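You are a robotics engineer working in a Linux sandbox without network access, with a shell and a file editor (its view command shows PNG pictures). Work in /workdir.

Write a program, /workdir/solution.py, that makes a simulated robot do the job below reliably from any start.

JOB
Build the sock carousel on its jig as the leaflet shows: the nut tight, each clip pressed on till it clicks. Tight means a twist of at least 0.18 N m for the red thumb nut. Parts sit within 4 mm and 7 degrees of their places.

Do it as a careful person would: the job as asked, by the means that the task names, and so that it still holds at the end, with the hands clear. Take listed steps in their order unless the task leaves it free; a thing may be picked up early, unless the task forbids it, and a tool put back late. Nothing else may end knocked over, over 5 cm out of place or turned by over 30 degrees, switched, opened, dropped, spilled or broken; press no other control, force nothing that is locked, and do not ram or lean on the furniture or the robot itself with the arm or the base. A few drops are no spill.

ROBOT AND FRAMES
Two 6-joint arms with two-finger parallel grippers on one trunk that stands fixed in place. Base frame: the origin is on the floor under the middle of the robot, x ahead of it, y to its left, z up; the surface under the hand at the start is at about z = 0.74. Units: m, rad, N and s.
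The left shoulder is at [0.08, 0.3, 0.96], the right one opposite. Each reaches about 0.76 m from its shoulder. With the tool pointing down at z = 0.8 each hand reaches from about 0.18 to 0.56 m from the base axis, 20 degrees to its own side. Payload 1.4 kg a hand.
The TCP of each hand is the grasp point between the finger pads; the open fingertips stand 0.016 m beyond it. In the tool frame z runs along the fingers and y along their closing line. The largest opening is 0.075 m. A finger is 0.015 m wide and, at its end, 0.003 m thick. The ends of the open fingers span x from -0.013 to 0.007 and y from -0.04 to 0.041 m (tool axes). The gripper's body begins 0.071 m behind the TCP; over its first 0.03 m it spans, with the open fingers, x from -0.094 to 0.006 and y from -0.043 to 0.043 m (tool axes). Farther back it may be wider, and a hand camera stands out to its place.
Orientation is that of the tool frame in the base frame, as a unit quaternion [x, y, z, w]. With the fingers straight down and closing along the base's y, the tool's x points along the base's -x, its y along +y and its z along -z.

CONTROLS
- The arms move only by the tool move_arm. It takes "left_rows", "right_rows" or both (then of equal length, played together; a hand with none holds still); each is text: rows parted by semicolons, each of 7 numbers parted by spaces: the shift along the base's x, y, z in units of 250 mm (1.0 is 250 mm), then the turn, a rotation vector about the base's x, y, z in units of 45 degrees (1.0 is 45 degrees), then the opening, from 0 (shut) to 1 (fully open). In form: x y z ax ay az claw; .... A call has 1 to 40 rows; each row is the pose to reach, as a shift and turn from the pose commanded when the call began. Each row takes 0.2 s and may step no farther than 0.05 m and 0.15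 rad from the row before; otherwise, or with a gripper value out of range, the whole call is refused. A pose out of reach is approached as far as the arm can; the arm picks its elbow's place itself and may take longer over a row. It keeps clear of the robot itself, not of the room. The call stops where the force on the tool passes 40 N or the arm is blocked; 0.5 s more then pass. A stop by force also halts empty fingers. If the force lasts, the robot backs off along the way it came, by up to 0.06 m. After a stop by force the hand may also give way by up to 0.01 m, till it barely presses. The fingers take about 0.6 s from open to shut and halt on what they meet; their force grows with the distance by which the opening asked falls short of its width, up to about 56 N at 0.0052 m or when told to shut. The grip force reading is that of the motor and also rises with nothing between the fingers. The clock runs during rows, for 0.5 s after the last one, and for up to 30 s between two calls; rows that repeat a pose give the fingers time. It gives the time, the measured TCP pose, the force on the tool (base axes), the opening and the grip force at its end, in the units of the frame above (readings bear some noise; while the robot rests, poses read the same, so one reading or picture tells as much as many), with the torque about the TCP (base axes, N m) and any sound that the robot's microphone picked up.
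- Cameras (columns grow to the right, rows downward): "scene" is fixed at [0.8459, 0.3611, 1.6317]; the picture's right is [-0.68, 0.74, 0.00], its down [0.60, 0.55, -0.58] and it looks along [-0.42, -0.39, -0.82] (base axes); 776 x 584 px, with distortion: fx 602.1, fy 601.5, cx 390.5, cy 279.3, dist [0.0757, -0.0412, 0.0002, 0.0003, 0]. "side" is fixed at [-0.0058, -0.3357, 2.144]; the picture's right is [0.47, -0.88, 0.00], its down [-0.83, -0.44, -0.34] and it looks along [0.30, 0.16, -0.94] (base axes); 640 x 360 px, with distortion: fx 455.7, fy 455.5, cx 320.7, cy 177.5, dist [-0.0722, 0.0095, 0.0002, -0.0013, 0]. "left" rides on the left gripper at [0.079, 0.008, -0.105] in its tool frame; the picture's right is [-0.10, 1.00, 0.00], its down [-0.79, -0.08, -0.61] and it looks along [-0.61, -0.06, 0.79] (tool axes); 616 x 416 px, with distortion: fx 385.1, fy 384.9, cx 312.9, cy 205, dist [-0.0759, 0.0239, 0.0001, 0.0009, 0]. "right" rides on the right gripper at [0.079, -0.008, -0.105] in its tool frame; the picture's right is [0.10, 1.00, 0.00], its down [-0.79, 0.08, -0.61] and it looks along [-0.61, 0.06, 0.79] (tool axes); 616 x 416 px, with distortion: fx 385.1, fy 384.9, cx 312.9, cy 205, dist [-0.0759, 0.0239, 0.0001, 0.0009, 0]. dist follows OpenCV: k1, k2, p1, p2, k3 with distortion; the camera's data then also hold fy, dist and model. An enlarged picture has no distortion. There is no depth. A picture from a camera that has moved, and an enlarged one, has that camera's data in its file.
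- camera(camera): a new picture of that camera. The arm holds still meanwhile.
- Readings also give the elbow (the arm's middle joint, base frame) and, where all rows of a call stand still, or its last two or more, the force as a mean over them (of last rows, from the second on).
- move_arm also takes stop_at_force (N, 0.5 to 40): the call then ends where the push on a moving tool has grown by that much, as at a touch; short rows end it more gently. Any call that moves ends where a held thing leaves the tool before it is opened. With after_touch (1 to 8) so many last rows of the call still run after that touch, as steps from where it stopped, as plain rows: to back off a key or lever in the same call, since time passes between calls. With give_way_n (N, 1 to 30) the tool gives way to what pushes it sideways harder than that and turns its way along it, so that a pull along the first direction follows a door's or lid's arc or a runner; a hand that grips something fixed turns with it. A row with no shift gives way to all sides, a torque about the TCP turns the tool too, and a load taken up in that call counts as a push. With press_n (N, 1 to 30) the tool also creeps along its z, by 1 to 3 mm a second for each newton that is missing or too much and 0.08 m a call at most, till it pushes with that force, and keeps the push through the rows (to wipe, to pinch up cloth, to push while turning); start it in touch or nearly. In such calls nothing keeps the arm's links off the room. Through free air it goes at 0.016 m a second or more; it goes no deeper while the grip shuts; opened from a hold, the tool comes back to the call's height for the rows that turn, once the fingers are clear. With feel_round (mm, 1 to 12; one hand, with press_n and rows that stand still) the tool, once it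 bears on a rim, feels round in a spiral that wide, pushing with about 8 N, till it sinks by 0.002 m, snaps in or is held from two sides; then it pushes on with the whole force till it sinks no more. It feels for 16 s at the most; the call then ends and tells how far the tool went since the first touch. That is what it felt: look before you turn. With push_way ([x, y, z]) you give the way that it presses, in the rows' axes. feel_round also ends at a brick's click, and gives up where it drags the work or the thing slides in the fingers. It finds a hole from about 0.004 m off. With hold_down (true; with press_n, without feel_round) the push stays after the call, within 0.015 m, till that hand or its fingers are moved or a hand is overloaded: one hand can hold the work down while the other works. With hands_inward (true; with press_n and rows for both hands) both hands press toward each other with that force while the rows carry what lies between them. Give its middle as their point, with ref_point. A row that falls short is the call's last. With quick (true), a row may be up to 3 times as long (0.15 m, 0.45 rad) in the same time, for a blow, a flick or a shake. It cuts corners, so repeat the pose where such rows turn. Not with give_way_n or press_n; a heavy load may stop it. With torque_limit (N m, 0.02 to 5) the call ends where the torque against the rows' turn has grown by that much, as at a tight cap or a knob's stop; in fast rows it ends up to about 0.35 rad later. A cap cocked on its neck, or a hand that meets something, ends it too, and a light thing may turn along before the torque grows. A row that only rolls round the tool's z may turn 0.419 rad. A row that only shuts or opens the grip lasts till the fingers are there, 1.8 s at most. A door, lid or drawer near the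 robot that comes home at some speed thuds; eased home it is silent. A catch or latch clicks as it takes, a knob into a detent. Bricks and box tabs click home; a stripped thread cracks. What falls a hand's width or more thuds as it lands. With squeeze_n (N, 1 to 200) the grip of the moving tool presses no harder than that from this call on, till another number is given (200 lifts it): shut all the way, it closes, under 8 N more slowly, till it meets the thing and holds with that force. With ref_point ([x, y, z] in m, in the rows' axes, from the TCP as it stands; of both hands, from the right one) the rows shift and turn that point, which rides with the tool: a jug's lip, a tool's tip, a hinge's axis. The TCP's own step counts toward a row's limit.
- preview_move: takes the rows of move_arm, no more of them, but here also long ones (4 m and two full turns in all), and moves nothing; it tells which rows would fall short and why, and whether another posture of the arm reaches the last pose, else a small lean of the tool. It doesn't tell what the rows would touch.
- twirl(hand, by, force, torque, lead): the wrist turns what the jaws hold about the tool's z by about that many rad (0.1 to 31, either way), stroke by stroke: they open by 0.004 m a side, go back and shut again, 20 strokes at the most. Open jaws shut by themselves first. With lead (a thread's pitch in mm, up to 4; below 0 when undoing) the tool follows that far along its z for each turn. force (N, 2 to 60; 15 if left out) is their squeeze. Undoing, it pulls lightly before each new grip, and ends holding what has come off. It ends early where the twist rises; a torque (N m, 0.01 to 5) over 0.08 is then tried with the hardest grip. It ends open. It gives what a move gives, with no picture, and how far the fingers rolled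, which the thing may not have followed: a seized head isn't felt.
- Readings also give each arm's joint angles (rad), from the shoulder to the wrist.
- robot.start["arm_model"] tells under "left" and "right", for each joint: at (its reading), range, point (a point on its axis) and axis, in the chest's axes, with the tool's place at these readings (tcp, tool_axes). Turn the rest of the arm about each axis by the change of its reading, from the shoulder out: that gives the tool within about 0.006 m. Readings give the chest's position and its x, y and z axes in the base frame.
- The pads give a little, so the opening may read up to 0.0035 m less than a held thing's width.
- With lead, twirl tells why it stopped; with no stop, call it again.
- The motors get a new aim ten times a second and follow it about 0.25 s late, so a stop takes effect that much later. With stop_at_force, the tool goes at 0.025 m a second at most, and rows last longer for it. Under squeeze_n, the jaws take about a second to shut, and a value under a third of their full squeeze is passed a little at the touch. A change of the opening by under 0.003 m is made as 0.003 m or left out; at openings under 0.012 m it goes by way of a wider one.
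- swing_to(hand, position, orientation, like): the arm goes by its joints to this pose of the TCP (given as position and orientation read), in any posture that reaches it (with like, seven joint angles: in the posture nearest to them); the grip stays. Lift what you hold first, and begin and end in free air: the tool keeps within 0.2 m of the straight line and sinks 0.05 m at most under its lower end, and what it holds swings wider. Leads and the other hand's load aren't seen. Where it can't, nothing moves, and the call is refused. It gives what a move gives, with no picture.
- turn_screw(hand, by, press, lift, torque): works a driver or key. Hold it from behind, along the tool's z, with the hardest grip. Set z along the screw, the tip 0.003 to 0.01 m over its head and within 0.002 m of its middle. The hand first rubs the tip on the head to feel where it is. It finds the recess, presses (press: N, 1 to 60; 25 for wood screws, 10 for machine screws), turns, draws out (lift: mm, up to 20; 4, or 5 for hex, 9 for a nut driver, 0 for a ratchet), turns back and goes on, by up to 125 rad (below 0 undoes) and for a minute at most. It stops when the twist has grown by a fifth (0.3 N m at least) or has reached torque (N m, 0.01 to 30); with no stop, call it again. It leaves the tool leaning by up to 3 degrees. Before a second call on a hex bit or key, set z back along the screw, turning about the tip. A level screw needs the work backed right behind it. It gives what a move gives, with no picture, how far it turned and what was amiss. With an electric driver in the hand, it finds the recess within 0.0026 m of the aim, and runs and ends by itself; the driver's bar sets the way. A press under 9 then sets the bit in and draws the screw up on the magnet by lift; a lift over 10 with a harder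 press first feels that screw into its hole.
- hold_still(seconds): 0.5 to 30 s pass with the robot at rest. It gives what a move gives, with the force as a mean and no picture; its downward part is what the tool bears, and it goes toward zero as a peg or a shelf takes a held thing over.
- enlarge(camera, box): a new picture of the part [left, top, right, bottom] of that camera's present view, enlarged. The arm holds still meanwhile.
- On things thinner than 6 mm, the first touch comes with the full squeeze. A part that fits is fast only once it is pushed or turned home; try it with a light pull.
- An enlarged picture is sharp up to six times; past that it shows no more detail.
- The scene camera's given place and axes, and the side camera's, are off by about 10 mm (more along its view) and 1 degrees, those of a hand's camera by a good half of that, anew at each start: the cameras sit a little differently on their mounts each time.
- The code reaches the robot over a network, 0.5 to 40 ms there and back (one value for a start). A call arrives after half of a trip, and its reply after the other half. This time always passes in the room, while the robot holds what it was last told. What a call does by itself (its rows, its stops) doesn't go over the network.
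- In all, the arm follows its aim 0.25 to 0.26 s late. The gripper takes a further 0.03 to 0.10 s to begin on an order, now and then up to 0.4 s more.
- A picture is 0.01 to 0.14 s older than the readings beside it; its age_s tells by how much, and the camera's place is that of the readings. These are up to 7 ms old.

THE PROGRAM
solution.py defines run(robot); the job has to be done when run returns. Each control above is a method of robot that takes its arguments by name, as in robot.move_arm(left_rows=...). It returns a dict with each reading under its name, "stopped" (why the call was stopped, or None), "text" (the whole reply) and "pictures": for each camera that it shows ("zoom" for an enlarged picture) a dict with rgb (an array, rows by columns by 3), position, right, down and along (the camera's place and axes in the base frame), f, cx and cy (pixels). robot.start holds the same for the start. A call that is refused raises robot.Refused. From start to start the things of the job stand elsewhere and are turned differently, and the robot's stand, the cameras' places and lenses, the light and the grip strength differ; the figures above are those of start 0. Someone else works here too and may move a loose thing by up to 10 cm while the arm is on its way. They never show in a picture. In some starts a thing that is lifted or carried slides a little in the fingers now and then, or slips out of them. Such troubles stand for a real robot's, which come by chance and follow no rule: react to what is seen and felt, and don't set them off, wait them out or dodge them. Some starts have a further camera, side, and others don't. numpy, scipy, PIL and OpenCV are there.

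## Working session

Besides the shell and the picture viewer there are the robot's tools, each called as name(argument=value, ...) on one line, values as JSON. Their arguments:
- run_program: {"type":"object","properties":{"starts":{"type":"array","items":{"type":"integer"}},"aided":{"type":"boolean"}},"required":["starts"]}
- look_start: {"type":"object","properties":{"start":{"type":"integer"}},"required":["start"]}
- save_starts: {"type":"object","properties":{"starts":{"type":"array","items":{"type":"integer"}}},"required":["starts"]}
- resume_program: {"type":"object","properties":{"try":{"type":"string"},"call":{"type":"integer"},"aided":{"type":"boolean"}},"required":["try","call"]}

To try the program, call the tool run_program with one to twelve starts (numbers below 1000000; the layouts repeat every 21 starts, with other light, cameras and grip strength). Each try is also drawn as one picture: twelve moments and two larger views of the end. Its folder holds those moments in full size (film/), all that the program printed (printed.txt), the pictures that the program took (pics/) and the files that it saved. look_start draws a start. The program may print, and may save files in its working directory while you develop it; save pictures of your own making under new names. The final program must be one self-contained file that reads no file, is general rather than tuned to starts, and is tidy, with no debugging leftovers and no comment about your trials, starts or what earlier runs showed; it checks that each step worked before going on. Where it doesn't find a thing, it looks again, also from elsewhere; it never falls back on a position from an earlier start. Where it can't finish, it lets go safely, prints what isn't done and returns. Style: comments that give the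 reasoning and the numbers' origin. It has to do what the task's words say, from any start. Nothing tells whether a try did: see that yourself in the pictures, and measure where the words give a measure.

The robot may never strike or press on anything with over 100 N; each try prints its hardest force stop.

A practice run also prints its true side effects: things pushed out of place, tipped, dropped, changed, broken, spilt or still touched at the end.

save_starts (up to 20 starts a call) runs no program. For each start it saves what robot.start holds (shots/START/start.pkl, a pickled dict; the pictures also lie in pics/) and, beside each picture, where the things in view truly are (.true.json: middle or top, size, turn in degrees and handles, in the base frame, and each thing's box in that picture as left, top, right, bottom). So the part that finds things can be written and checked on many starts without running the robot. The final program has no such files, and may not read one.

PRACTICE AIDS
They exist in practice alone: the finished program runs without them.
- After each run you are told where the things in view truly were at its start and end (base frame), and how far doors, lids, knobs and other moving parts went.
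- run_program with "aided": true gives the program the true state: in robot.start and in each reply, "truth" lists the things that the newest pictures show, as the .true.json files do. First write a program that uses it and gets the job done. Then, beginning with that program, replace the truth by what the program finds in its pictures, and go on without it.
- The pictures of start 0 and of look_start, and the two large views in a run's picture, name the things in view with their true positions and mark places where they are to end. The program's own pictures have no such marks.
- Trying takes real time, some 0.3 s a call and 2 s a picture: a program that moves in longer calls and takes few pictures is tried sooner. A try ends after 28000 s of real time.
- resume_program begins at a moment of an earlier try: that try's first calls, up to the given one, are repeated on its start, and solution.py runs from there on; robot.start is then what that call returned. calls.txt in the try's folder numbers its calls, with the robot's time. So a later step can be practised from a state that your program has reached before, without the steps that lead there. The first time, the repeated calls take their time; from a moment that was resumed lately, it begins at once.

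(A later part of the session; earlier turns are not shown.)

View /workdir/runs/046_start499/film.png

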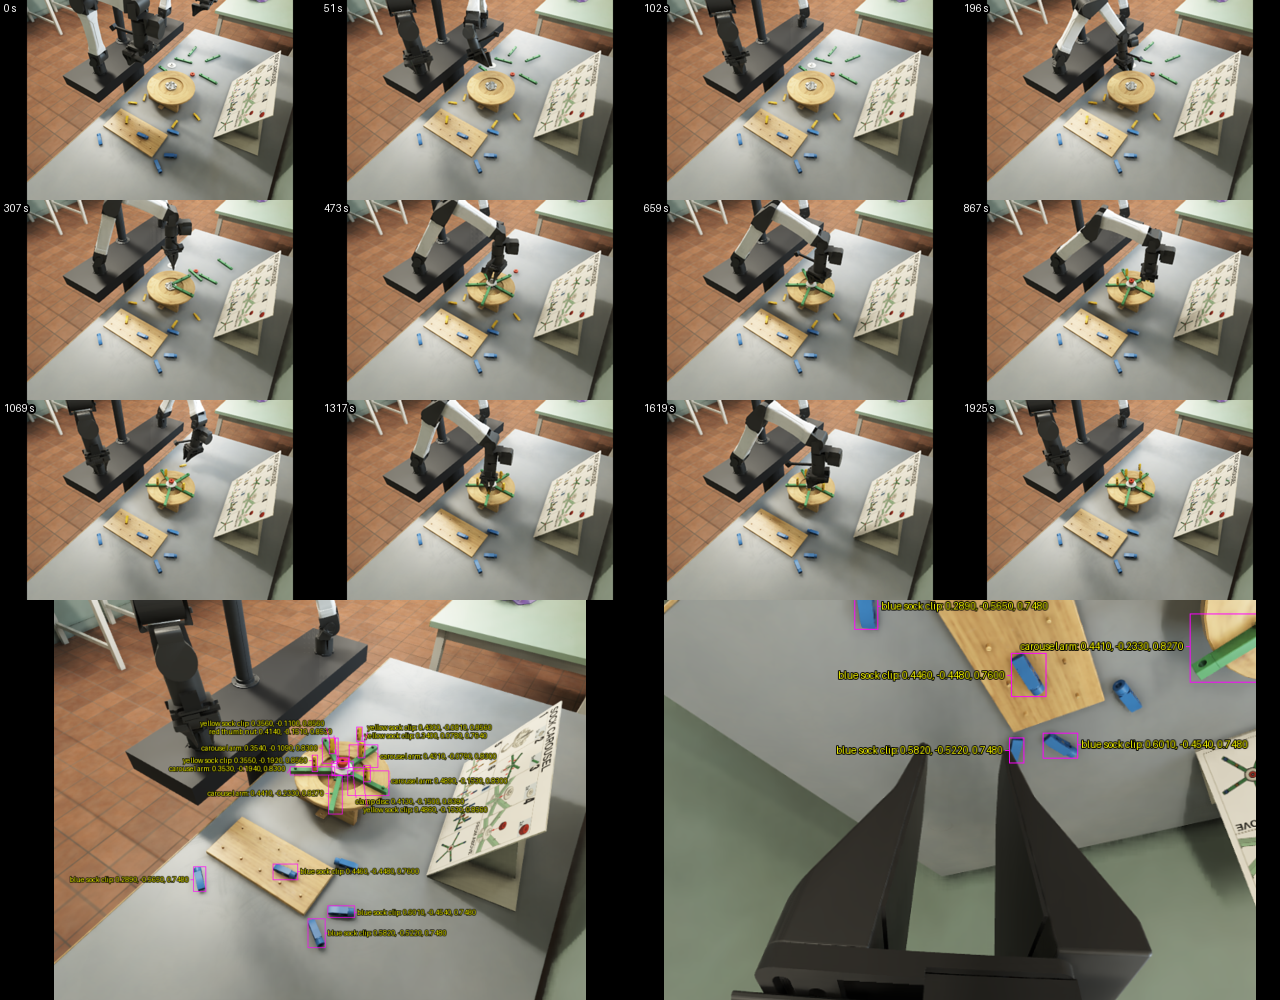

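View /workdir/runs/046_start526/film.png

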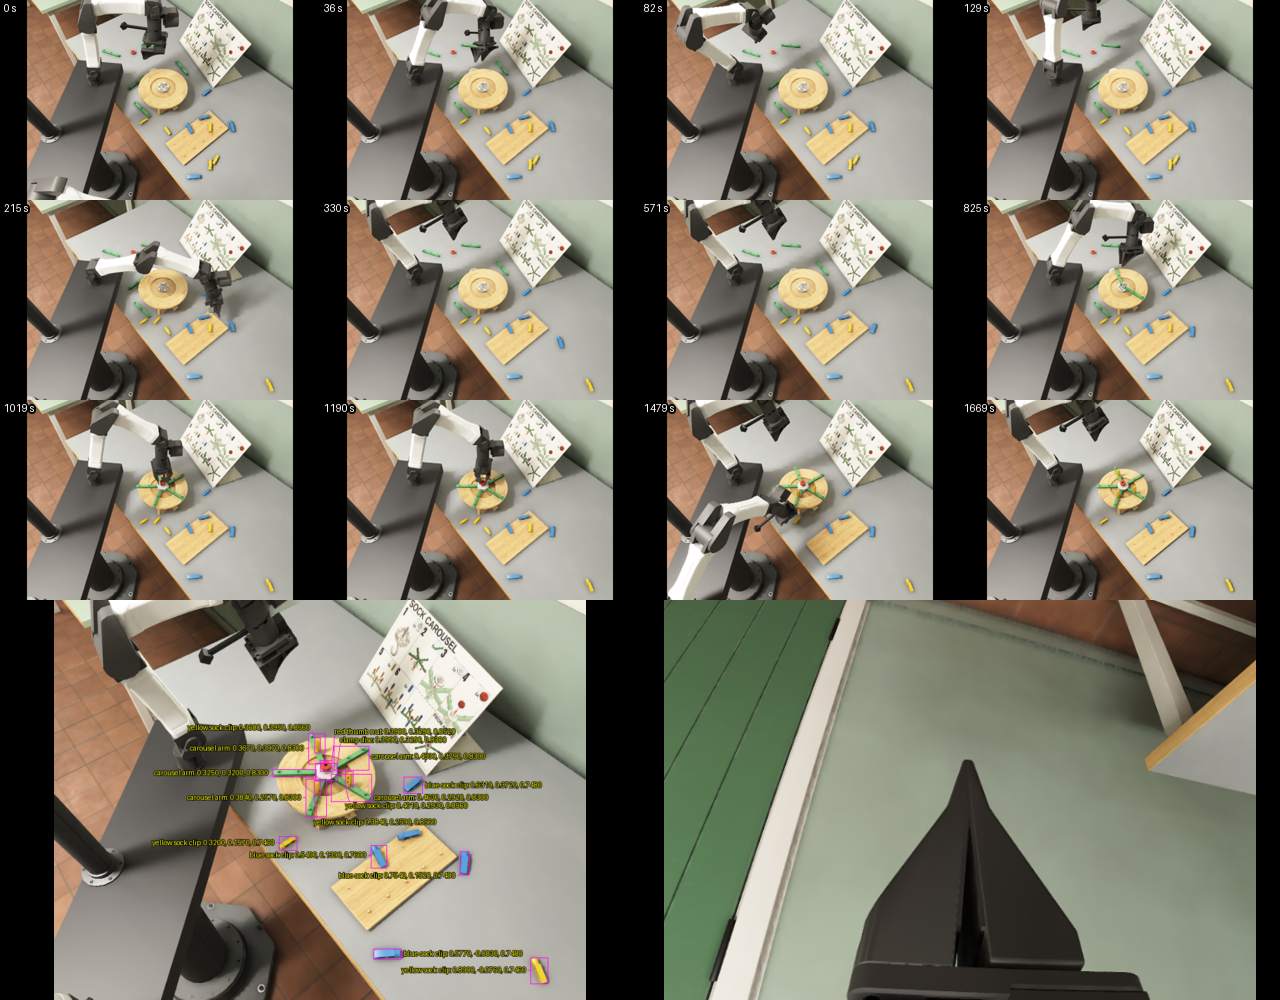

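```bash
cd /workdir && cat src/80_plan.py src/85_handle.py
```

```text
# ---------------------------------------------------------------- choosing grasps

# The middle of a pad's contact, and the corners of a fingertip, in the tool's frame.
PAD = np.array([0.5, 0, 10]) * MM
TIP = np.array([(6.2, 0, 15.5), (-4.5, 0, 15.5), (-17.9, 0, 2.4)]) * MM
HOVER = 40 * MM
# The turn that the nut gets in the grasp that has brought it.
FIRST_STROKE = 40 * DEG


def lowest_tip(tool, opening):
    return apply(tool, TIP)[:, 2].min() - abs(tool[2, 1]) * (opening / 2 + 3 * MM)


def grips_on(kind, place, rough):
    """Where a part at rest can be taken: a point, a closing line and the width there (in the
    part's frame), the height that the fingertips stay above, a cost, and by how many degrees
    the closing line may be swivelled and tilted off that line. Rough grips are good enough to
    carry a part, but not to fit it."""
    floor = apply(place, kind.shape.corners)[:, 2].min()
    level = [axis for axis in (X, Y, Z) if abs((place[:3, :3] @ axis)[2]) < 0.5]
    round_about = [rot(Z * a) @ X for a in np.arange(0, 180, 15) * DEG]
    # A tilt has to leave the upper fingertip 2.5 mm under the part's top when the lower one is on the floor.
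    swivel, tilt = (45, 24) if rough else (0, 0)
    if kind.round:
        point, width, under, tilt = (8.5, 25.5, 4, tilt / 2) if kind is DISC else (11, 28, 3 if rough else 5, tilt * 2 / 3)
        return [(point * MM * Z, axis, width * MM, floor + under * MM, 0, 0, tilt) for axis in round_about]
    if kind is ARM:
        # Near the hole, the push on the pin has little lever to turn the arm in the fingers.
        spots = [(x, abs(x - 53) / 120) for x in (0, 22, 37, 66, 85, 110)] if rough else [(x, (x - 22) / 60) for x in (22, 29, 37, 66, 80)]
        return ([(np.array([x, 0, 5.5]) * MM, axis, (13.8 if axis is Y else 11) * MM, floor, cost, swivel, tilt / 2)
                 for x, cost in spots for axis in level if axis is not X]
                + [(np.array([INNER_PEG, 0, 16]) * MM, axis, 5 * MM, floor + ARM_TOP * MM, 0.6, 0, 0) for axis in round_about if rough])
    if kind.stands(place):
        shares, tilt = ((0.5, 0), (0.62, 0.3)), 0
    else:
        shares = ((0.5, 0), (0.72, 0.1), (0.3, 0.1), (0.11, 0.3)) if rough else ((0.72, 0), (0.6, 0.15), (0.45, 0.4), (0.25, 0.7))
    return [(share * kind.high[2] * Z, axis, 2 * kind.high[0] - 1.5 * MM, floor, cost, swivel, tilt)
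            for share, cost in shares for axis in level if axis is not Z] + [(kind.middle, Z, kind.high[2], floor, 0.4, 0, 0)] * (rough and level[-1] is Z)


def grasps_of(kind, place, rough=False):
    """Grasps on a part, leaning about the closing line by any angle that may be of use. In the
    part's frame, tool is the hand's pose once the part is held, and before its pose as the fingers
    close; they differ where the fingers come askew and square the part between them."""
    place = kind.levelled(place)
    grasps, back = [], inv(place)
    for point, axis, width, floor, cost, most_swivel, most_tilt in grips_on(kind, place, rough):
        centre = apply(place, point)
        for way in (1, -1):
            line = way * place[:3, :3] @ axis
            upright, along = aimed(-Z + (Z @ line) * line, np.cross(line, -Z)), unit(np.cross(line, Z))
            for swivel, tilt in grid_of(*(np.unique(np.linspace(-most, most, 7)) * DEG for most in (most_swivel, most_tilt))):
                askew = pose(centre) @ turn(Z, swivel) @ turn(along, tilt) @ pose(-centre)
                # Coming askew, a 15 mm wide finger has to pass a corner of the part.
                span = (width + 15 * MM * abs(np.sin(swivel))) / np.cos(swivel) + 9 * MM * abs(np.sin(tilt))
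                up = askew[:3, :3] @ Z
                for lean in np.arange(-48, 49, 6) * DEG:
                    axes = rot(line * lean) @ upright
                    tool = pose(centre - axes @ PAD, axes)
                    before = askew @ tool
                    tool[2, 3] += max(floor + 1.5 * MM - lowest_tip(tool, 0), 0)
                    before[:3, 3] += up / up[2] * max(floor + 1.5 * MM - lowest_tip(before, (span + 8 * MM) * bool(tilt)), 0)
                    tool = back @ tool
                    # With the camera on the far side from an arm's hole, the fingers hide the pin.
                    blind = kind is ARM and tool[0, 0] > 0 and not rough
                    # The camera looks 35 degrees off the fingers; with more lean that way it sees the part edge on.
                    grazing = ramp(-lean, 20 * DEG, 48 * DEG)
                    grasps.append(SimpleNamespace(kind=kind, tool=tool, before=back @ before, width=width, span=span, lean=lean,
                                                  swivel=swivel, tilt=tilt, squared=back @ askew @ place,
                                                  cost=cost + 0.3 * lean ** 2 + 0.6 * (blind + grazing) + 1.2 * swivel ** 2 + 8 * tilt ** 2))
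    return grasps


def with_margin(balls):
    """The farther a point is from the fingertips, the less exactly its place is known."""
    return balls + np.outer(0.5 * MM + 0.05 * np.maximum(15 * MM - balls[:, 2], 0), [0, 0, 0, 1])


def bare(balls):
    """With no margin at all; the balls stand out from the gripper's body by 5 mm."""
    return np.c_[balls[:, :3], np.maximum(balls[:, 3] - 5 * MM, 0)]


def nose_of(grip):
    """What pushes, in the tool's frame and with z along it: the shut fingertips or, if an arm is
    held by this grip, its free end."""
    if grip is None:
        return pose(TIP[:2].mean(axis=0))
    ends = [grip @ shift(x, 0, ARM_TOP / 2 * MM) @ turn(Y, way * np.pi / 2) for x, way in ((ARM.low[0], -1), (ARM.high[0], 1))]
    return max(ends, key=lambda end: norm(end[:3, 3]))


def backed(tool, distance):
    return tool @ shift(z=-distance)


def cheapest(plans, good=1.0):
    """The first of the plans that is good enough, or else the cheapest; None if there is none."""
    best = None
    for plan in filter(None, plans):
        best = plan if best is None or plan.cost < best.cost else best
        if best.cost < good:
            break
    return best


class Planner(Finder):
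    """Chooses a hand and a grasp that serve both to take a part and to put it in its place."""

    def effort(self, hand, tools):
        """How awkward poses are for an arm; the more so near one that has failed before."""
        cost = strain(self.calibration.rough_joints(hand.name, tools))
        for tool in (tool for other, tool in self.shunned if other is hand):
            near = np.linalg.norm(tools[..., :3, 3] - tool[:3, 3], axis=-1) < 15 * MM
            cost = cost + 1.0 * near * ((tools[..., :3, :3] * tool[:3, :3]).sum(axis=(-2, -1)) > 1 + 2 * np.cos(20 * DEG))
        return cost

    def rooms_for(self, hand, tools, balls, solids):
        """The clearance of a hand and its arm in each pose, also from the arm itself; -1 where it can't reach."""
        postures = self.calibration.rough_joints(hand.name, tools)
        rooms, some = np.full(tools.shape[:-2], -1.0), np.isfinite(strain(postures))
        balls, postures = carried(tools[some], balls), postures[some]
        rooms[some] = np.min([clearance(balls, solids), clearance(arm_balls(hand.name, postures), solids) - 12 * MM,
                              own_room(hand.name, postures, balls)], axis=0)
        return rooms

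    def room_for(self, hand, tools, balls, solids):
        return self.rooms_for(hand, np.array(tools), balls, solids).min()

    def opening_for(self, hand, tool, width, solids):
        """The widest useful opening with which the fingers pass the neighbours on their way in
        or out, and the cost of the squeeze. None if there is no room."""
        way = [backed(tool, d * HOVER) for d in (0, 0.2, 0.5, 1)]
        for spare, cost in ((8, 0), (6, 0.1), (4, 0.4), (2.5, 1.0)):
            opening = width + 2 * spare * MM
            balls = with_margin(hand_balls(hand.name, opening))
            if self.room_for(hand, way, balls, solids) > 0:
                # What merely is under the fingertips doesn't count as near.
                near = clearance(carried(shift(z=3 * MM) @ tool, balls), solids)
                return opening, cost + 0.6 * float(1 - ramp(near, 0, 3 * MM))
        return None, np.inf

    def way_out(self, hand, tool, grasp, solids):
        """A shift that takes a gripped part clear: straight up, or else back along the fingers."""
        balls = np.vstack([with_margin(hand_balls(hand.name, grasp.width)), carried(inv(grasp.tool), grasp.kind.balls)])
        away = unit((tool[:3, 3] - self.jig[:3, 3]) * [1, 1, 0])
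        for way in (Z, -tool[:3, 2], unit(Z + away), unit(Z + X), unit(0.5 * Z + away), unit(0.5 * Z + X)):
            if self.room_for(hand, [pose(way * d * HOVER) @ tool for d in (0.3, 0.6, 1)], balls, solids) > -0.5 * MM:
                return way * HOVER
        return None

    def take_effort(self, hand, places, grasps):
        tools = np.asarray(places)[..., None, :, :] @ np.array([g.before for g in grasps])
        return self.effort(hand, tools) + self.effort(hand, backed(tools, HOVER)) + [g.cost for g in grasps]

    def rough_grasps(self, part, without=(), enough=60, limit=np.inf):
        """The best few of the many rough grasps on a part that cost less than limit, and for which a hand has room."""
        grasps, solids, chosen = grasps_of(part.kind, part.place, True), self.obstacles([part, *without]), []
        # The part needs room to swing round, too; the first solids are the table and the robot.
        swung = part.place @ np.array([grasp.squared for grasp in grasps]) @ pose(part.kind.middle)
        balls = carried(pose(-part.kind.middle), part.kind.balls[::4])
        room = min(clearance(carried(part.place, part.kind.balls), solids[1:]), 0) - 2 * MM
        swings = clearance(carried(swung, balls), solids[1:]) > room
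        for hand in self.hands.values():
            costs, found = np.where(swings, self.take_effort(hand, part.place, grasps), np.inf), []
            order = np.argsort(costs)[:np.sum(costs < limit)]
            shut, wide = (with_margin(hand_balls(hand.name, opening))[::3] for opening in (0, WIDEST))
            for some in np.array_split(order, len(order) // 200 + 1) if len(order) else []:
                tools = part.place @ np.array([grasps[i].before for i in some])
                shares = np.array([(grasps[i].span + 5 * MM) / WIDEST for i in some])[:, None, None]
                free = clearance(carried(tools, shut + shares * (wide - shut)), solids, MM) > 0
                found += [grasps[i] for i, tool in zip(some[free], tools[free]) if self.opening_for(hand, tool, grasps[i].span, solids)[0]]
                if len(found) >= enough:
                    break
            chosen += found
        return chosen

    def put_effort(self, hand, goals, grasps):
        tools = np.asarray(goals)[:, None] @ np.array([g.tool for g in grasps])
        costs = self.effort(hand, tools) + self.effort(hand, shift(z=HOVER) @ tools)
        if grasps[0].kind is NUT and goals[0][2, 3] > JIG_TOP:
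            # With more lean the camera doesn't see the stud under the nut, or the fingers don't hold it level.
            costs += [0 if -25 * DEG < g.lean < 7 * DEG else np.inf for g in grasps]
            costs += self.effort(hand, (np.asarray(goals) @ turn(Z, -FIRST_STROKE))[:, None] @ np.array([g.tool for g in grasps]))
        return costs

    def plan(self, part, place, goals, prices=0.0, then=None, limit=5.0, grasps=None, hands=None):
        """The cheapest way to take a part from a place to one of the goals, or None.

        prices are the goals' own costs. then(goal) gives the cost of what is to follow, where
        the price was only a first guess at it."""
        solids, grasps = self.obstacles([part]), grasps or grasps_of(part.kind, place)
        prices, options = np.broadcast_to(prices, len(goals)), []
        for hand in hands or self.hands.values():
            first = self.take_effort(hand, place, grasps)
            some = np.flatnonzero(first < limit)
            if len(some):
                costs = first[some] + self.put_effort(hand, goals, [grasps[i] for i in some]) + prices[:, None]
                options += [(costs[j, i], hand, some[i], j) for j, i in np.argwhere(costs < limit)]
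        options.sort(key=lambda option: option[0])
        takes, sequels, best, tried = {}, {}, None, 0
        for cost, hand, i, j in options:
            if cost >= limit - 0.1 or tried > (60 if best else 600):
                break
            grasp = grasps[i]
            if (hand, i) not in takes:
                opening, extra = self.opening_for(hand, place @ grasp.before, grasp.span, solids)
                out = self.way_out(hand, place @ grasp.before, grasp, solids) if opening else None
                takes[hand, i] = opening, out, np.inf if out is None else extra + 0.3 * (1 - out[2] / HOVER)
            opening, out, extra = takes[hand, i]
            cost += extra
            if cost + sequels.get(j, 0) >= limit:
                continue
            tried += 1
            if self.room_for(hand, [shift(z=d * HOVER) @ goals[j] @ grasp.tool for d in (0, 0.4, 1)],
                             with_margin(hand_balls(hand.name, grasp.width)), solids) < 0:
                continue
            release, extra = self.opening_for(hand, goals[j] @ grasp.tool, grasp.width, solids)
            cost += extra / 2
            if then and cost < limit and j not in sequels:
                sequels[j] = max(then(goals[j]) - prices[j], 0)
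            cost += sequels.get(j, 0)
            if cost < limit:
                limit = cost
                best = SimpleNamespace(cost=cost, hand=hand, part=part, place=place, grasp=grasp, opening=opening, out=out,
                                       goal=goals[j], release=release, final=then is None)
        return best

    def plan_via(self, part, stops, goals, rough=False):
        """A plan to set a part down at one of the stops, from which it can be taken to a goal."""
        first = self.rough_grasps(part) if rough else grasps_of(part.kind, part.place)
        if not len(stops) or not len(goals) or not first:
            return None
        grasps = grasps_of(part.kind, stops[0])
        prices = np.min([self.take_effort(hand, stops, grasps) + self.put_effort(hand, goals, grasps).min(axis=0)
                         for hand in self.hands.values()], axis=(0, 2))

        def then(stop):
            sequel = self.plan(part, stop, goals)
            return sequel.cost if sequel else np.inf

        return self.plan(part, part.place, stops, prices, then, 8.0, first)

    def open_spots(self, solids):
        """Spots on the bare table, within easy reach and well clear of the solids."""
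        spots = grid_of(np.arange(0.26, 0.56, 0.04), np.arange(-0.56, 0.57, 0.04), [TABLE + 10 * MM])
        room = clearance(np.c_[spots, 0 * spots[:, 0]][:, None], solids, 0.1)
        return spots[(room > 0.035) & [self.on_table(s, 0.07) for s in spots]]

    def table_stops(self, part, rest=None):
< truncated lines 254-489 >
... plan.shift) @ part.place, 0
        if stick:
            self.set_down(stick)
        self.last_seen = part.middle
        self.visit(part)

    def fit_held(self, hand, view):
        """Finds how the part sits in the fingers: it may have slid along them or turned between them."""
        kind, own = hand.held.kind, inv(self.calibration.mount(hand.name))
        schedule = view.reaches(apply(hand.tool, PAD), (2, 1, 0.7))
        blockers = [(hand_shape(view.opening), own, 0.8 * MM), (HUB, inv(view.pose) @ self.jig, 1.5 * MM)]
        across = unit(np.cross(Y, apply(hand.grip, kind.middle) - inv(own)[:3, 3]))
        slides = np.array([np.r_[across * d, Y * a] for d in np.arange(-10, 10.1, 0.5) * MM for a in np.array([-3, 0, 3]) * DEG])
        ray, due = unit(apply(own @ hand.grip, kind.middle)), len(Edges(view, kind.shape, own @ hand.grip, blockers))

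        def moved(grip, x):
            return pose(PAD) @ twist(x[:6]) @ pose(-PAD) @ grip

        def fit(grip):
            # Bevels make a part look some hundredths smaller or larger. A seventh unknown, along
            # the line of sight, takes that up, so that it isn't taken for a slide.
            x, _, (score,) = fit_edges([(view, kind.shape, lambda x: pose(ray * x[6]) @ own @ moved(grip, x), blockers)],
                                       [1.5 * MM, 0.7 * MM, 1.5 * MM, 1.5 * DEG, 2 * DEG, 1.5 * DEG, 4 * MM], schedule, 4.0)
            grip = moved(grip, x)
            # A fit gains nothing by turning edges out of sight; a slide may hide a tenth of them.
            score *= min(len(Edges(view, kind.shape, own @ grip, blockers)) / (0.9 * due + 1), 1)
            return score + (kind is ARM) * self.evidence(view, kind, view.pose @ own @ grip), grip

        score, grip = fit(hand.grip)
        # A turn between the pads shows only in the perspective, so it takes a much better fit to believe in one.
        for angle in (0, 9, -9, 18, -18, 27, -27):
            if angle and score > 0.45:
                break
            turned = moved(hand.grip, np.r_[0, 0, 0, Y * angle * DEG])
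            other = fit(moved(turned, search_edges([(view, kind.shape, lambda x: own @ moved(turned, x), blockers)], slides, MM)))
            if other[0] - (0.16 if angle else 0.04) > score:
                score, grip = other[0] - 0.15 * bool(angle), other[1]
        self.trace("held", view, [(kind.shape, view.pose @ own @ grip)], round(score, 2), gap(hand.grip, grip) / ([MM] * 3 + [DEG] * 3), round(hand.width / MM, 1), self.evidence(view, kind, view.pose @ own @ grip))
        hand.grip = grip

    def ridden(self, motion, place):
        """A place on the hub once that has moved. Till the nut is tight, the arms only follow their pins."""
        moved = motion @ place
        return moved if self.tight else pose(moved[:3, 3], place[:3, :3])

    def follow_hub(self, view, point, radius=46 * MM):
        """The hub has about 2 mm and 4 degrees of play each way in the jig, and every tap moves it. This
        finds it anew, from what lies within a radius of a point in a picture, and moves all that is fitted
        along. Returns its motion, the shift by which everything appears off from this posture, and
        whether enough was seen."""
        eye, centre = inv(view.pose), pose(self.hub[:3, 3])

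        def motion(x):
            return centre @ shift(*x[3:5]) @ turn(Z, x[5]) @ inv(centre)

        targets = [(view, part.kind.shape, lambda x, place=part.place: eye @ pose(x[:3]) @ self.ridden(motion(x), place), self.blockers(view, [part]))
                   for part in self.parts if part.fitted and min(solid.distance(point) for solid in part.solids()) < radius]
        if radius and not self.fitted(NUT):
            targets.append((view, HUB, lambda x: eye @ pose(x[:3]) @ motion(x) @ self.hub, self.blockers(view)))
        rim = (view, RIM, lambda x: eye @ pose(x[:3]) @ self.jig, self.blockers(view))
        steps, out = np.arange(-4, 4.1, 0.5) * MM, (point - centre[:3, 3]) * [1, 1, 0]
        if self.tight and norm(out) > 40 * MM:
            moves = grid_of(steps, np.arange(-10 * DEG, 10 * DEG, 0.5 * MM / norm(out))) @ [np.r_[unit(out), 0, 0, 0], np.eye(6)[5]]
        else:
            moves = grid_of(steps, steps, [0], [0], [0], np.arange(-4, 5, 2) * DEG * (not self.fitted(DISC)))
        # The calibration is good to about 1 mm over the jig, and to 0.5 mm in height.
        x, _, scores = fit_edges(targets + [rim], [1.2 * MM, 1.2 * MM, 0.5 * MM, 0.7 * MM, 0.7 * MM, 4 * DEG],
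                                 [max(r, 4) for r in view.reaches(point, (1.5, 1.2))], 4.0, search_edges(targets or [rim], moves, 0.5 * MM))
        counts = np.array([len(Edges(view, shape, place(x), blockers)) for _, shape, place, blockers in targets or [rim]])
        seen = counts @ scores[:len(counts)] > 0.18 * counts.sum() + 5
        self.trace("target", view, [(shape, view.pose @ place(x)) for _, shape, place, _ in targets + [rim]], round(counts @ scores[:len(counts)] / max(counts.sum(), 1), 2), counts.sum(), x / ([MM] * 5 + [DEG]), gap(self.jig, self.hub)[[0, 1, 5]] / [MM, MM, DEG])
        x = x * seen
        # What would take the hub beyond its play is put down to the picture.
        off = (self.hub - self.jig)[:2, 3] + x[3:5]
        excess = unit(off) * max(norm(off) - 2 * MM, 0)
        x += np.r_[excess, 0, -excess, 0]
        self.hub = motion(x) @ self.hub
        for part in self.parts:
            part.place = self.ridden(motion(x), part.place) if part.fitted else part.place
        return motion(x), x[:3], seen

    def aim(self, plan, entry, height):
        """Brings the held part's hole to a height over its pin, whose top is entry above the part's
        goal. Returns the goal as seen from there, and the covariance of what the picture leaves open."""
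        hand = plan.hand
        for _ in range(3):
            hand.settle(shift(z=entry + height + 9 * MM) @ plan.goal @ inv(hand.grip), 3 * MM, 0.01, 1)
            hand.slide(hand.step_to(shift(z=entry + height) @ plan.goal @ inv(hand.grip)), 5 * MM)
            top = plan.goal[:3, 3] + entry * Z
            view = hand.zoom(np.array([top, apply(hand.tool, PAD)]), (35 if self.fitted(DISC) else 25) * MM)
            self.fit_held(hand, view)
            motion, error, seen = self.follow_hub(view, top)
            plan.goal = self.ridden(motion, plan.goal)
            # A part that has turned in the fingers, or a pin that has moved far, is looked at again.
            if norm(apply(motion, top) - top) < 5 * MM and norm(gap(plan.goal, hand.tool @ hand.grip)[3:5]) < 5 * DEG:
                ray = unit(top - view.pose[:3, 3])
                return pose(error) @ plan.goal, ((0.7 if seen else 1.7) * MM) ** 2 * np.eye(3) + (2.5 * MM) ** 2 * np.outer(ray, ray)
        raise Trouble(f"the {plan.part.kind.name} can't be lined up")

    def tap_on(self, hand, goal, doubt, entry, travel, misses):
        """Taps the part on the pin till it sinks. Each move ends about 1 mm off at random, and a part
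        that is pressed on the pin's top sticks there; so it is lifted between taps, and each tap
        goes where the hole is likeliest after the misses so far. travel is how far it sinks freely.
        Returns how far the command then lies below the hand, or None if it didn't go on."""
        top, enough = shift(z=entry) @ goal, travel - min(4.5 * MM, 0.45 * travel)
        here, idle = gap(top, hand.tool @ hand.grip), hand.force[2]
        # bound is where the command so far would bring the part in free air.
        bound, upright, depth, levels = here[:3].copy(), -here[3:], 5.5 * MM, []
        for _ in range(6):
            spot, level = likeliest(doubt, levels, misses, 0.6 * MM)
            over = np.r_[np.r_[spot, level + 5 * MM] - bound, upright]
            step = over + lift(-5 * MM - depth)
            hand.play([over * [0, 0, 1, 0, 0, 0] if levels else over / 2, over, step, step])
            bound, upright = bound + step[:3], 0 * upright
            landed, push = gap(top, hand.tool @ hand.grip), hand.force[2] - idle
            self.trace("tap", None, spot / MM, landed[:2] / MM, landed[2] / MM, push)
            height = landed[2]
            if height < level - 0.8 * MM or push < 1.5:
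                # Follow it down for as long as it goes.
                while height > level - travel + 1.5 * MM:
                    more = np.clip((height - level + travel) / 2 + 2 * MM, 4 * MM, 6 * MM)
                    hand.slide(lift(-more), rest=1)
                    bound[2] -= more
                    before, height = height, gap(top, hand.tool @ hand.grip)[2]
                    self.trace("more", None, gap(top, hand.tool @ hand.grip)[:2] / MM, height / MM, hand.force[2] - idle)
                    if before - height < 0.4 * more:
                        break
                if height < level - enough:
                    return height - bound[2]
            levels.append(height)
            misses.append(landed[:2])
            bound[:2] += 0.8 * (landed[:2] - bound[:2])
            # The arm gives about 1 mm for each newton, and a tap is to push with about 4 N.
            depth = np.clip(depth + 0.3 * (4 - push) * MM, 4 * MM, 8 * MM)
        hand.slide(lift(max(*levels, 0) + 15 * MM - bound[2]))
        return None

    def seat(self, plan, entry, travel, height=7 * MM):
        """Puts the held part's hole over its pin. Returns how far the command then lies below the hand."""
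        hand, misses = plan.hand, []
        self.go(hand, shift(z=entry + height + 9 * MM) @ plan.goal @ inv(hand.grip))
        for attempt in range(5):
            goal, doubt = self.aim(plan, entry, height + 4 * MM * (attempt % 3))
            lag = self.tap_on(hand, goal, doubt, entry, travel, misses)
            if lag is not None:
                return lag
        raise Trouble(f"the {plan.part.kind.name} doesn't go on")

    def touch_down(self, hand, goal, lag):
        """Lowers the held part on its goal till the hand stays behind its command by lag or more. Returns by how much."""
        bound = height = gap(goal, hand.tool @ hand.grip)[2]
        while height - bound < lag and bound > -15 * MM:
            more = max(height, 0) + 1 * MM + lag - (height - bound)
            hand.slide(lift(-more), 4 * MM, rest=1)
            bound, height = bound - more, gap(goal, hand.tool @ hand.grip)[2]
        return height - bound

    def set_down(self, plan):
        """Puts the held part down on a level top, with a light touch."""
        hand = plan.hand
        for _ in range(2):
            self.go(hand, shift(z=20 * MM) @ plan.goal @ inv(hand.grip))
            self.fit_held(hand, hand.zoom(apply(hand.tool @ hand.grip, plan.part.kind.shape.corners), 8 * MM))
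            if norm(gap(plan.goal, hand.tool @ hand.grip)[3:]) < 6 * DEG:
                break
        hand.settle(shift(z=5 * MM) @ plan.goal @ inv(hand.grip), 2 * MM, 0.01, 2)
        lag = self.touch_down(hand, plan.goal, 2.5 * MM)
        self.trace("set", None, gap(plan.goal, hand.tool @ hand.grip) / ([MM] * 3 + [DEG] * 3), lag / MM, hand.force)
        self.let_go(plan, lag)

    def let_go(self, plan, lag):
        """Opens the fingers and draws back. lag is how far the command lies below the hand."""
        hand, part = plan.hand, plan.part
        if lag > 4 * MM:
            hand.slide(lift(lag - 3 * MM), 0.015)
        part.place, part.sharp, hand.held = plan.goal, np.inf, None
        self.last_laid, self.last_seen = part, part.middle
        hand.open(plan.release)
        hand.settle(backed(hand.tool, HOVER), 5 * MM, 0.015, 2)

    def lay_aside(self, hand):
        """Puts the held part down wherever the present grip allows."""
        part, solids = hand.held, self.obstacles()
        grasp = SimpleNamespace(kind=part.kind, tool=inv(hand.grip), lean=0.0)
        stops = [self.table_stops(part, rest) for rest in part.kind.rests]
        if part.kind in CLIPS:
            stops += [self.rim_stops(part)] + [self.table_stops(part, rest @ turn(Z, np.pi)) for rest in part.kind.rests + [np.eye(4)]]
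        stops = np.vstack(stops)
        costs = self.put_effort(hand, stops, [grasp])[:, 0]
        for stop in stops[np.argsort(costs)[:np.isfinite(costs).sum()][:300]]:
            # A part that has turned in the fingers may not get quite down before they do.
            rise = max(TABLE + 1.5 * MM - lowest_tip(stop @ grasp.tool, hand.width + 10 * MM), 0)
            tool = shift(z=rise) @ stop @ grasp.tool
            release = rise < 6 * MM and self.opening_for(hand, tool, hand.width, solids)[0]
            if release and self.room_for(hand, [tool, shift(z=20 * MM) @ tool], with_margin(hand_balls(hand.name, hand.width)), solids) > 0:
                return self.set_down(SimpleNamespace(hand=hand, part=part, goal=stop, release=release))
        raise Trouble("there is no place for the " + part.kind.name)

    def lower_here(self, hand):
        """The last way to be rid of a part: over the nearest open spot, and down till it touches something."""
        solids, balls = self.obstacles(), carried(hand.tool, hand.balls())
        height = hand.tool[2, 3] + TABLE + 0.03 - (balls[:, 2] - balls[:, 3]).min()
        tools = np.array([pose((x, y, height), hand.tool[:3, :3]) for x, y, _ in self.open_spots(solids[1:])]).reshape(-1, 4, 4)
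        tools = tools[self.rooms_for(hand, tools, hand.balls(), solids) > 0.015]
        with contextlib.suppress(Trouble):
            self.go(hand, min(tools, key=lambda tool: norm(gap(hand.tool, tool)), default=hand.tool))
        lowest = apply(hand.tool @ hand.grip, hand.held.kind.shape.corners)[:, 2].min()
        with contextlib.suppress(Trouble):
            hand.slide(lift(TABLE - 5 * MM - lowest), 0.02, stop_at_force=6)

    def track_down(self, hand):
        """Finds a part that has left the fingers: straight under them, or else near by."""
        part, hand.held = hand.held, None
        place = part.kind.levelled(hand.tool @ hand.grip)
        corners = apply(place, part.kind.shape.corners)
        part.place = shift(z=self.support(corners).max() - corners[:, 2].min()) @ place
        self.last_seen, known = part.middle, sum(other.kind is part.kind for other in self.parts)
        hand.open(max(hand.width, 20 * MM) + 10 * MM)
        with contextlib.suppress(Trouble):
            hand.slide(hand.step_to(backed(hand.tool, HOVER)))
        if not self.visit(part):
            self.search(part.kind, 0.25, known)

    def recover(self):
        """Empties the hands after a step has gone wrong."""
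        for hand in self.hands.values():
            for _ in range(2):
                if hand.held is not None and hand.width > 1 * MM:
                    with contextlib.suppress(Trouble):
                        self.lay_aside(hand)
            if hand.held is not None and hand.width > 1 * MM:
                self.lower_here(hand)
            if hand.held is not None:
                self.track_down(hand)
```

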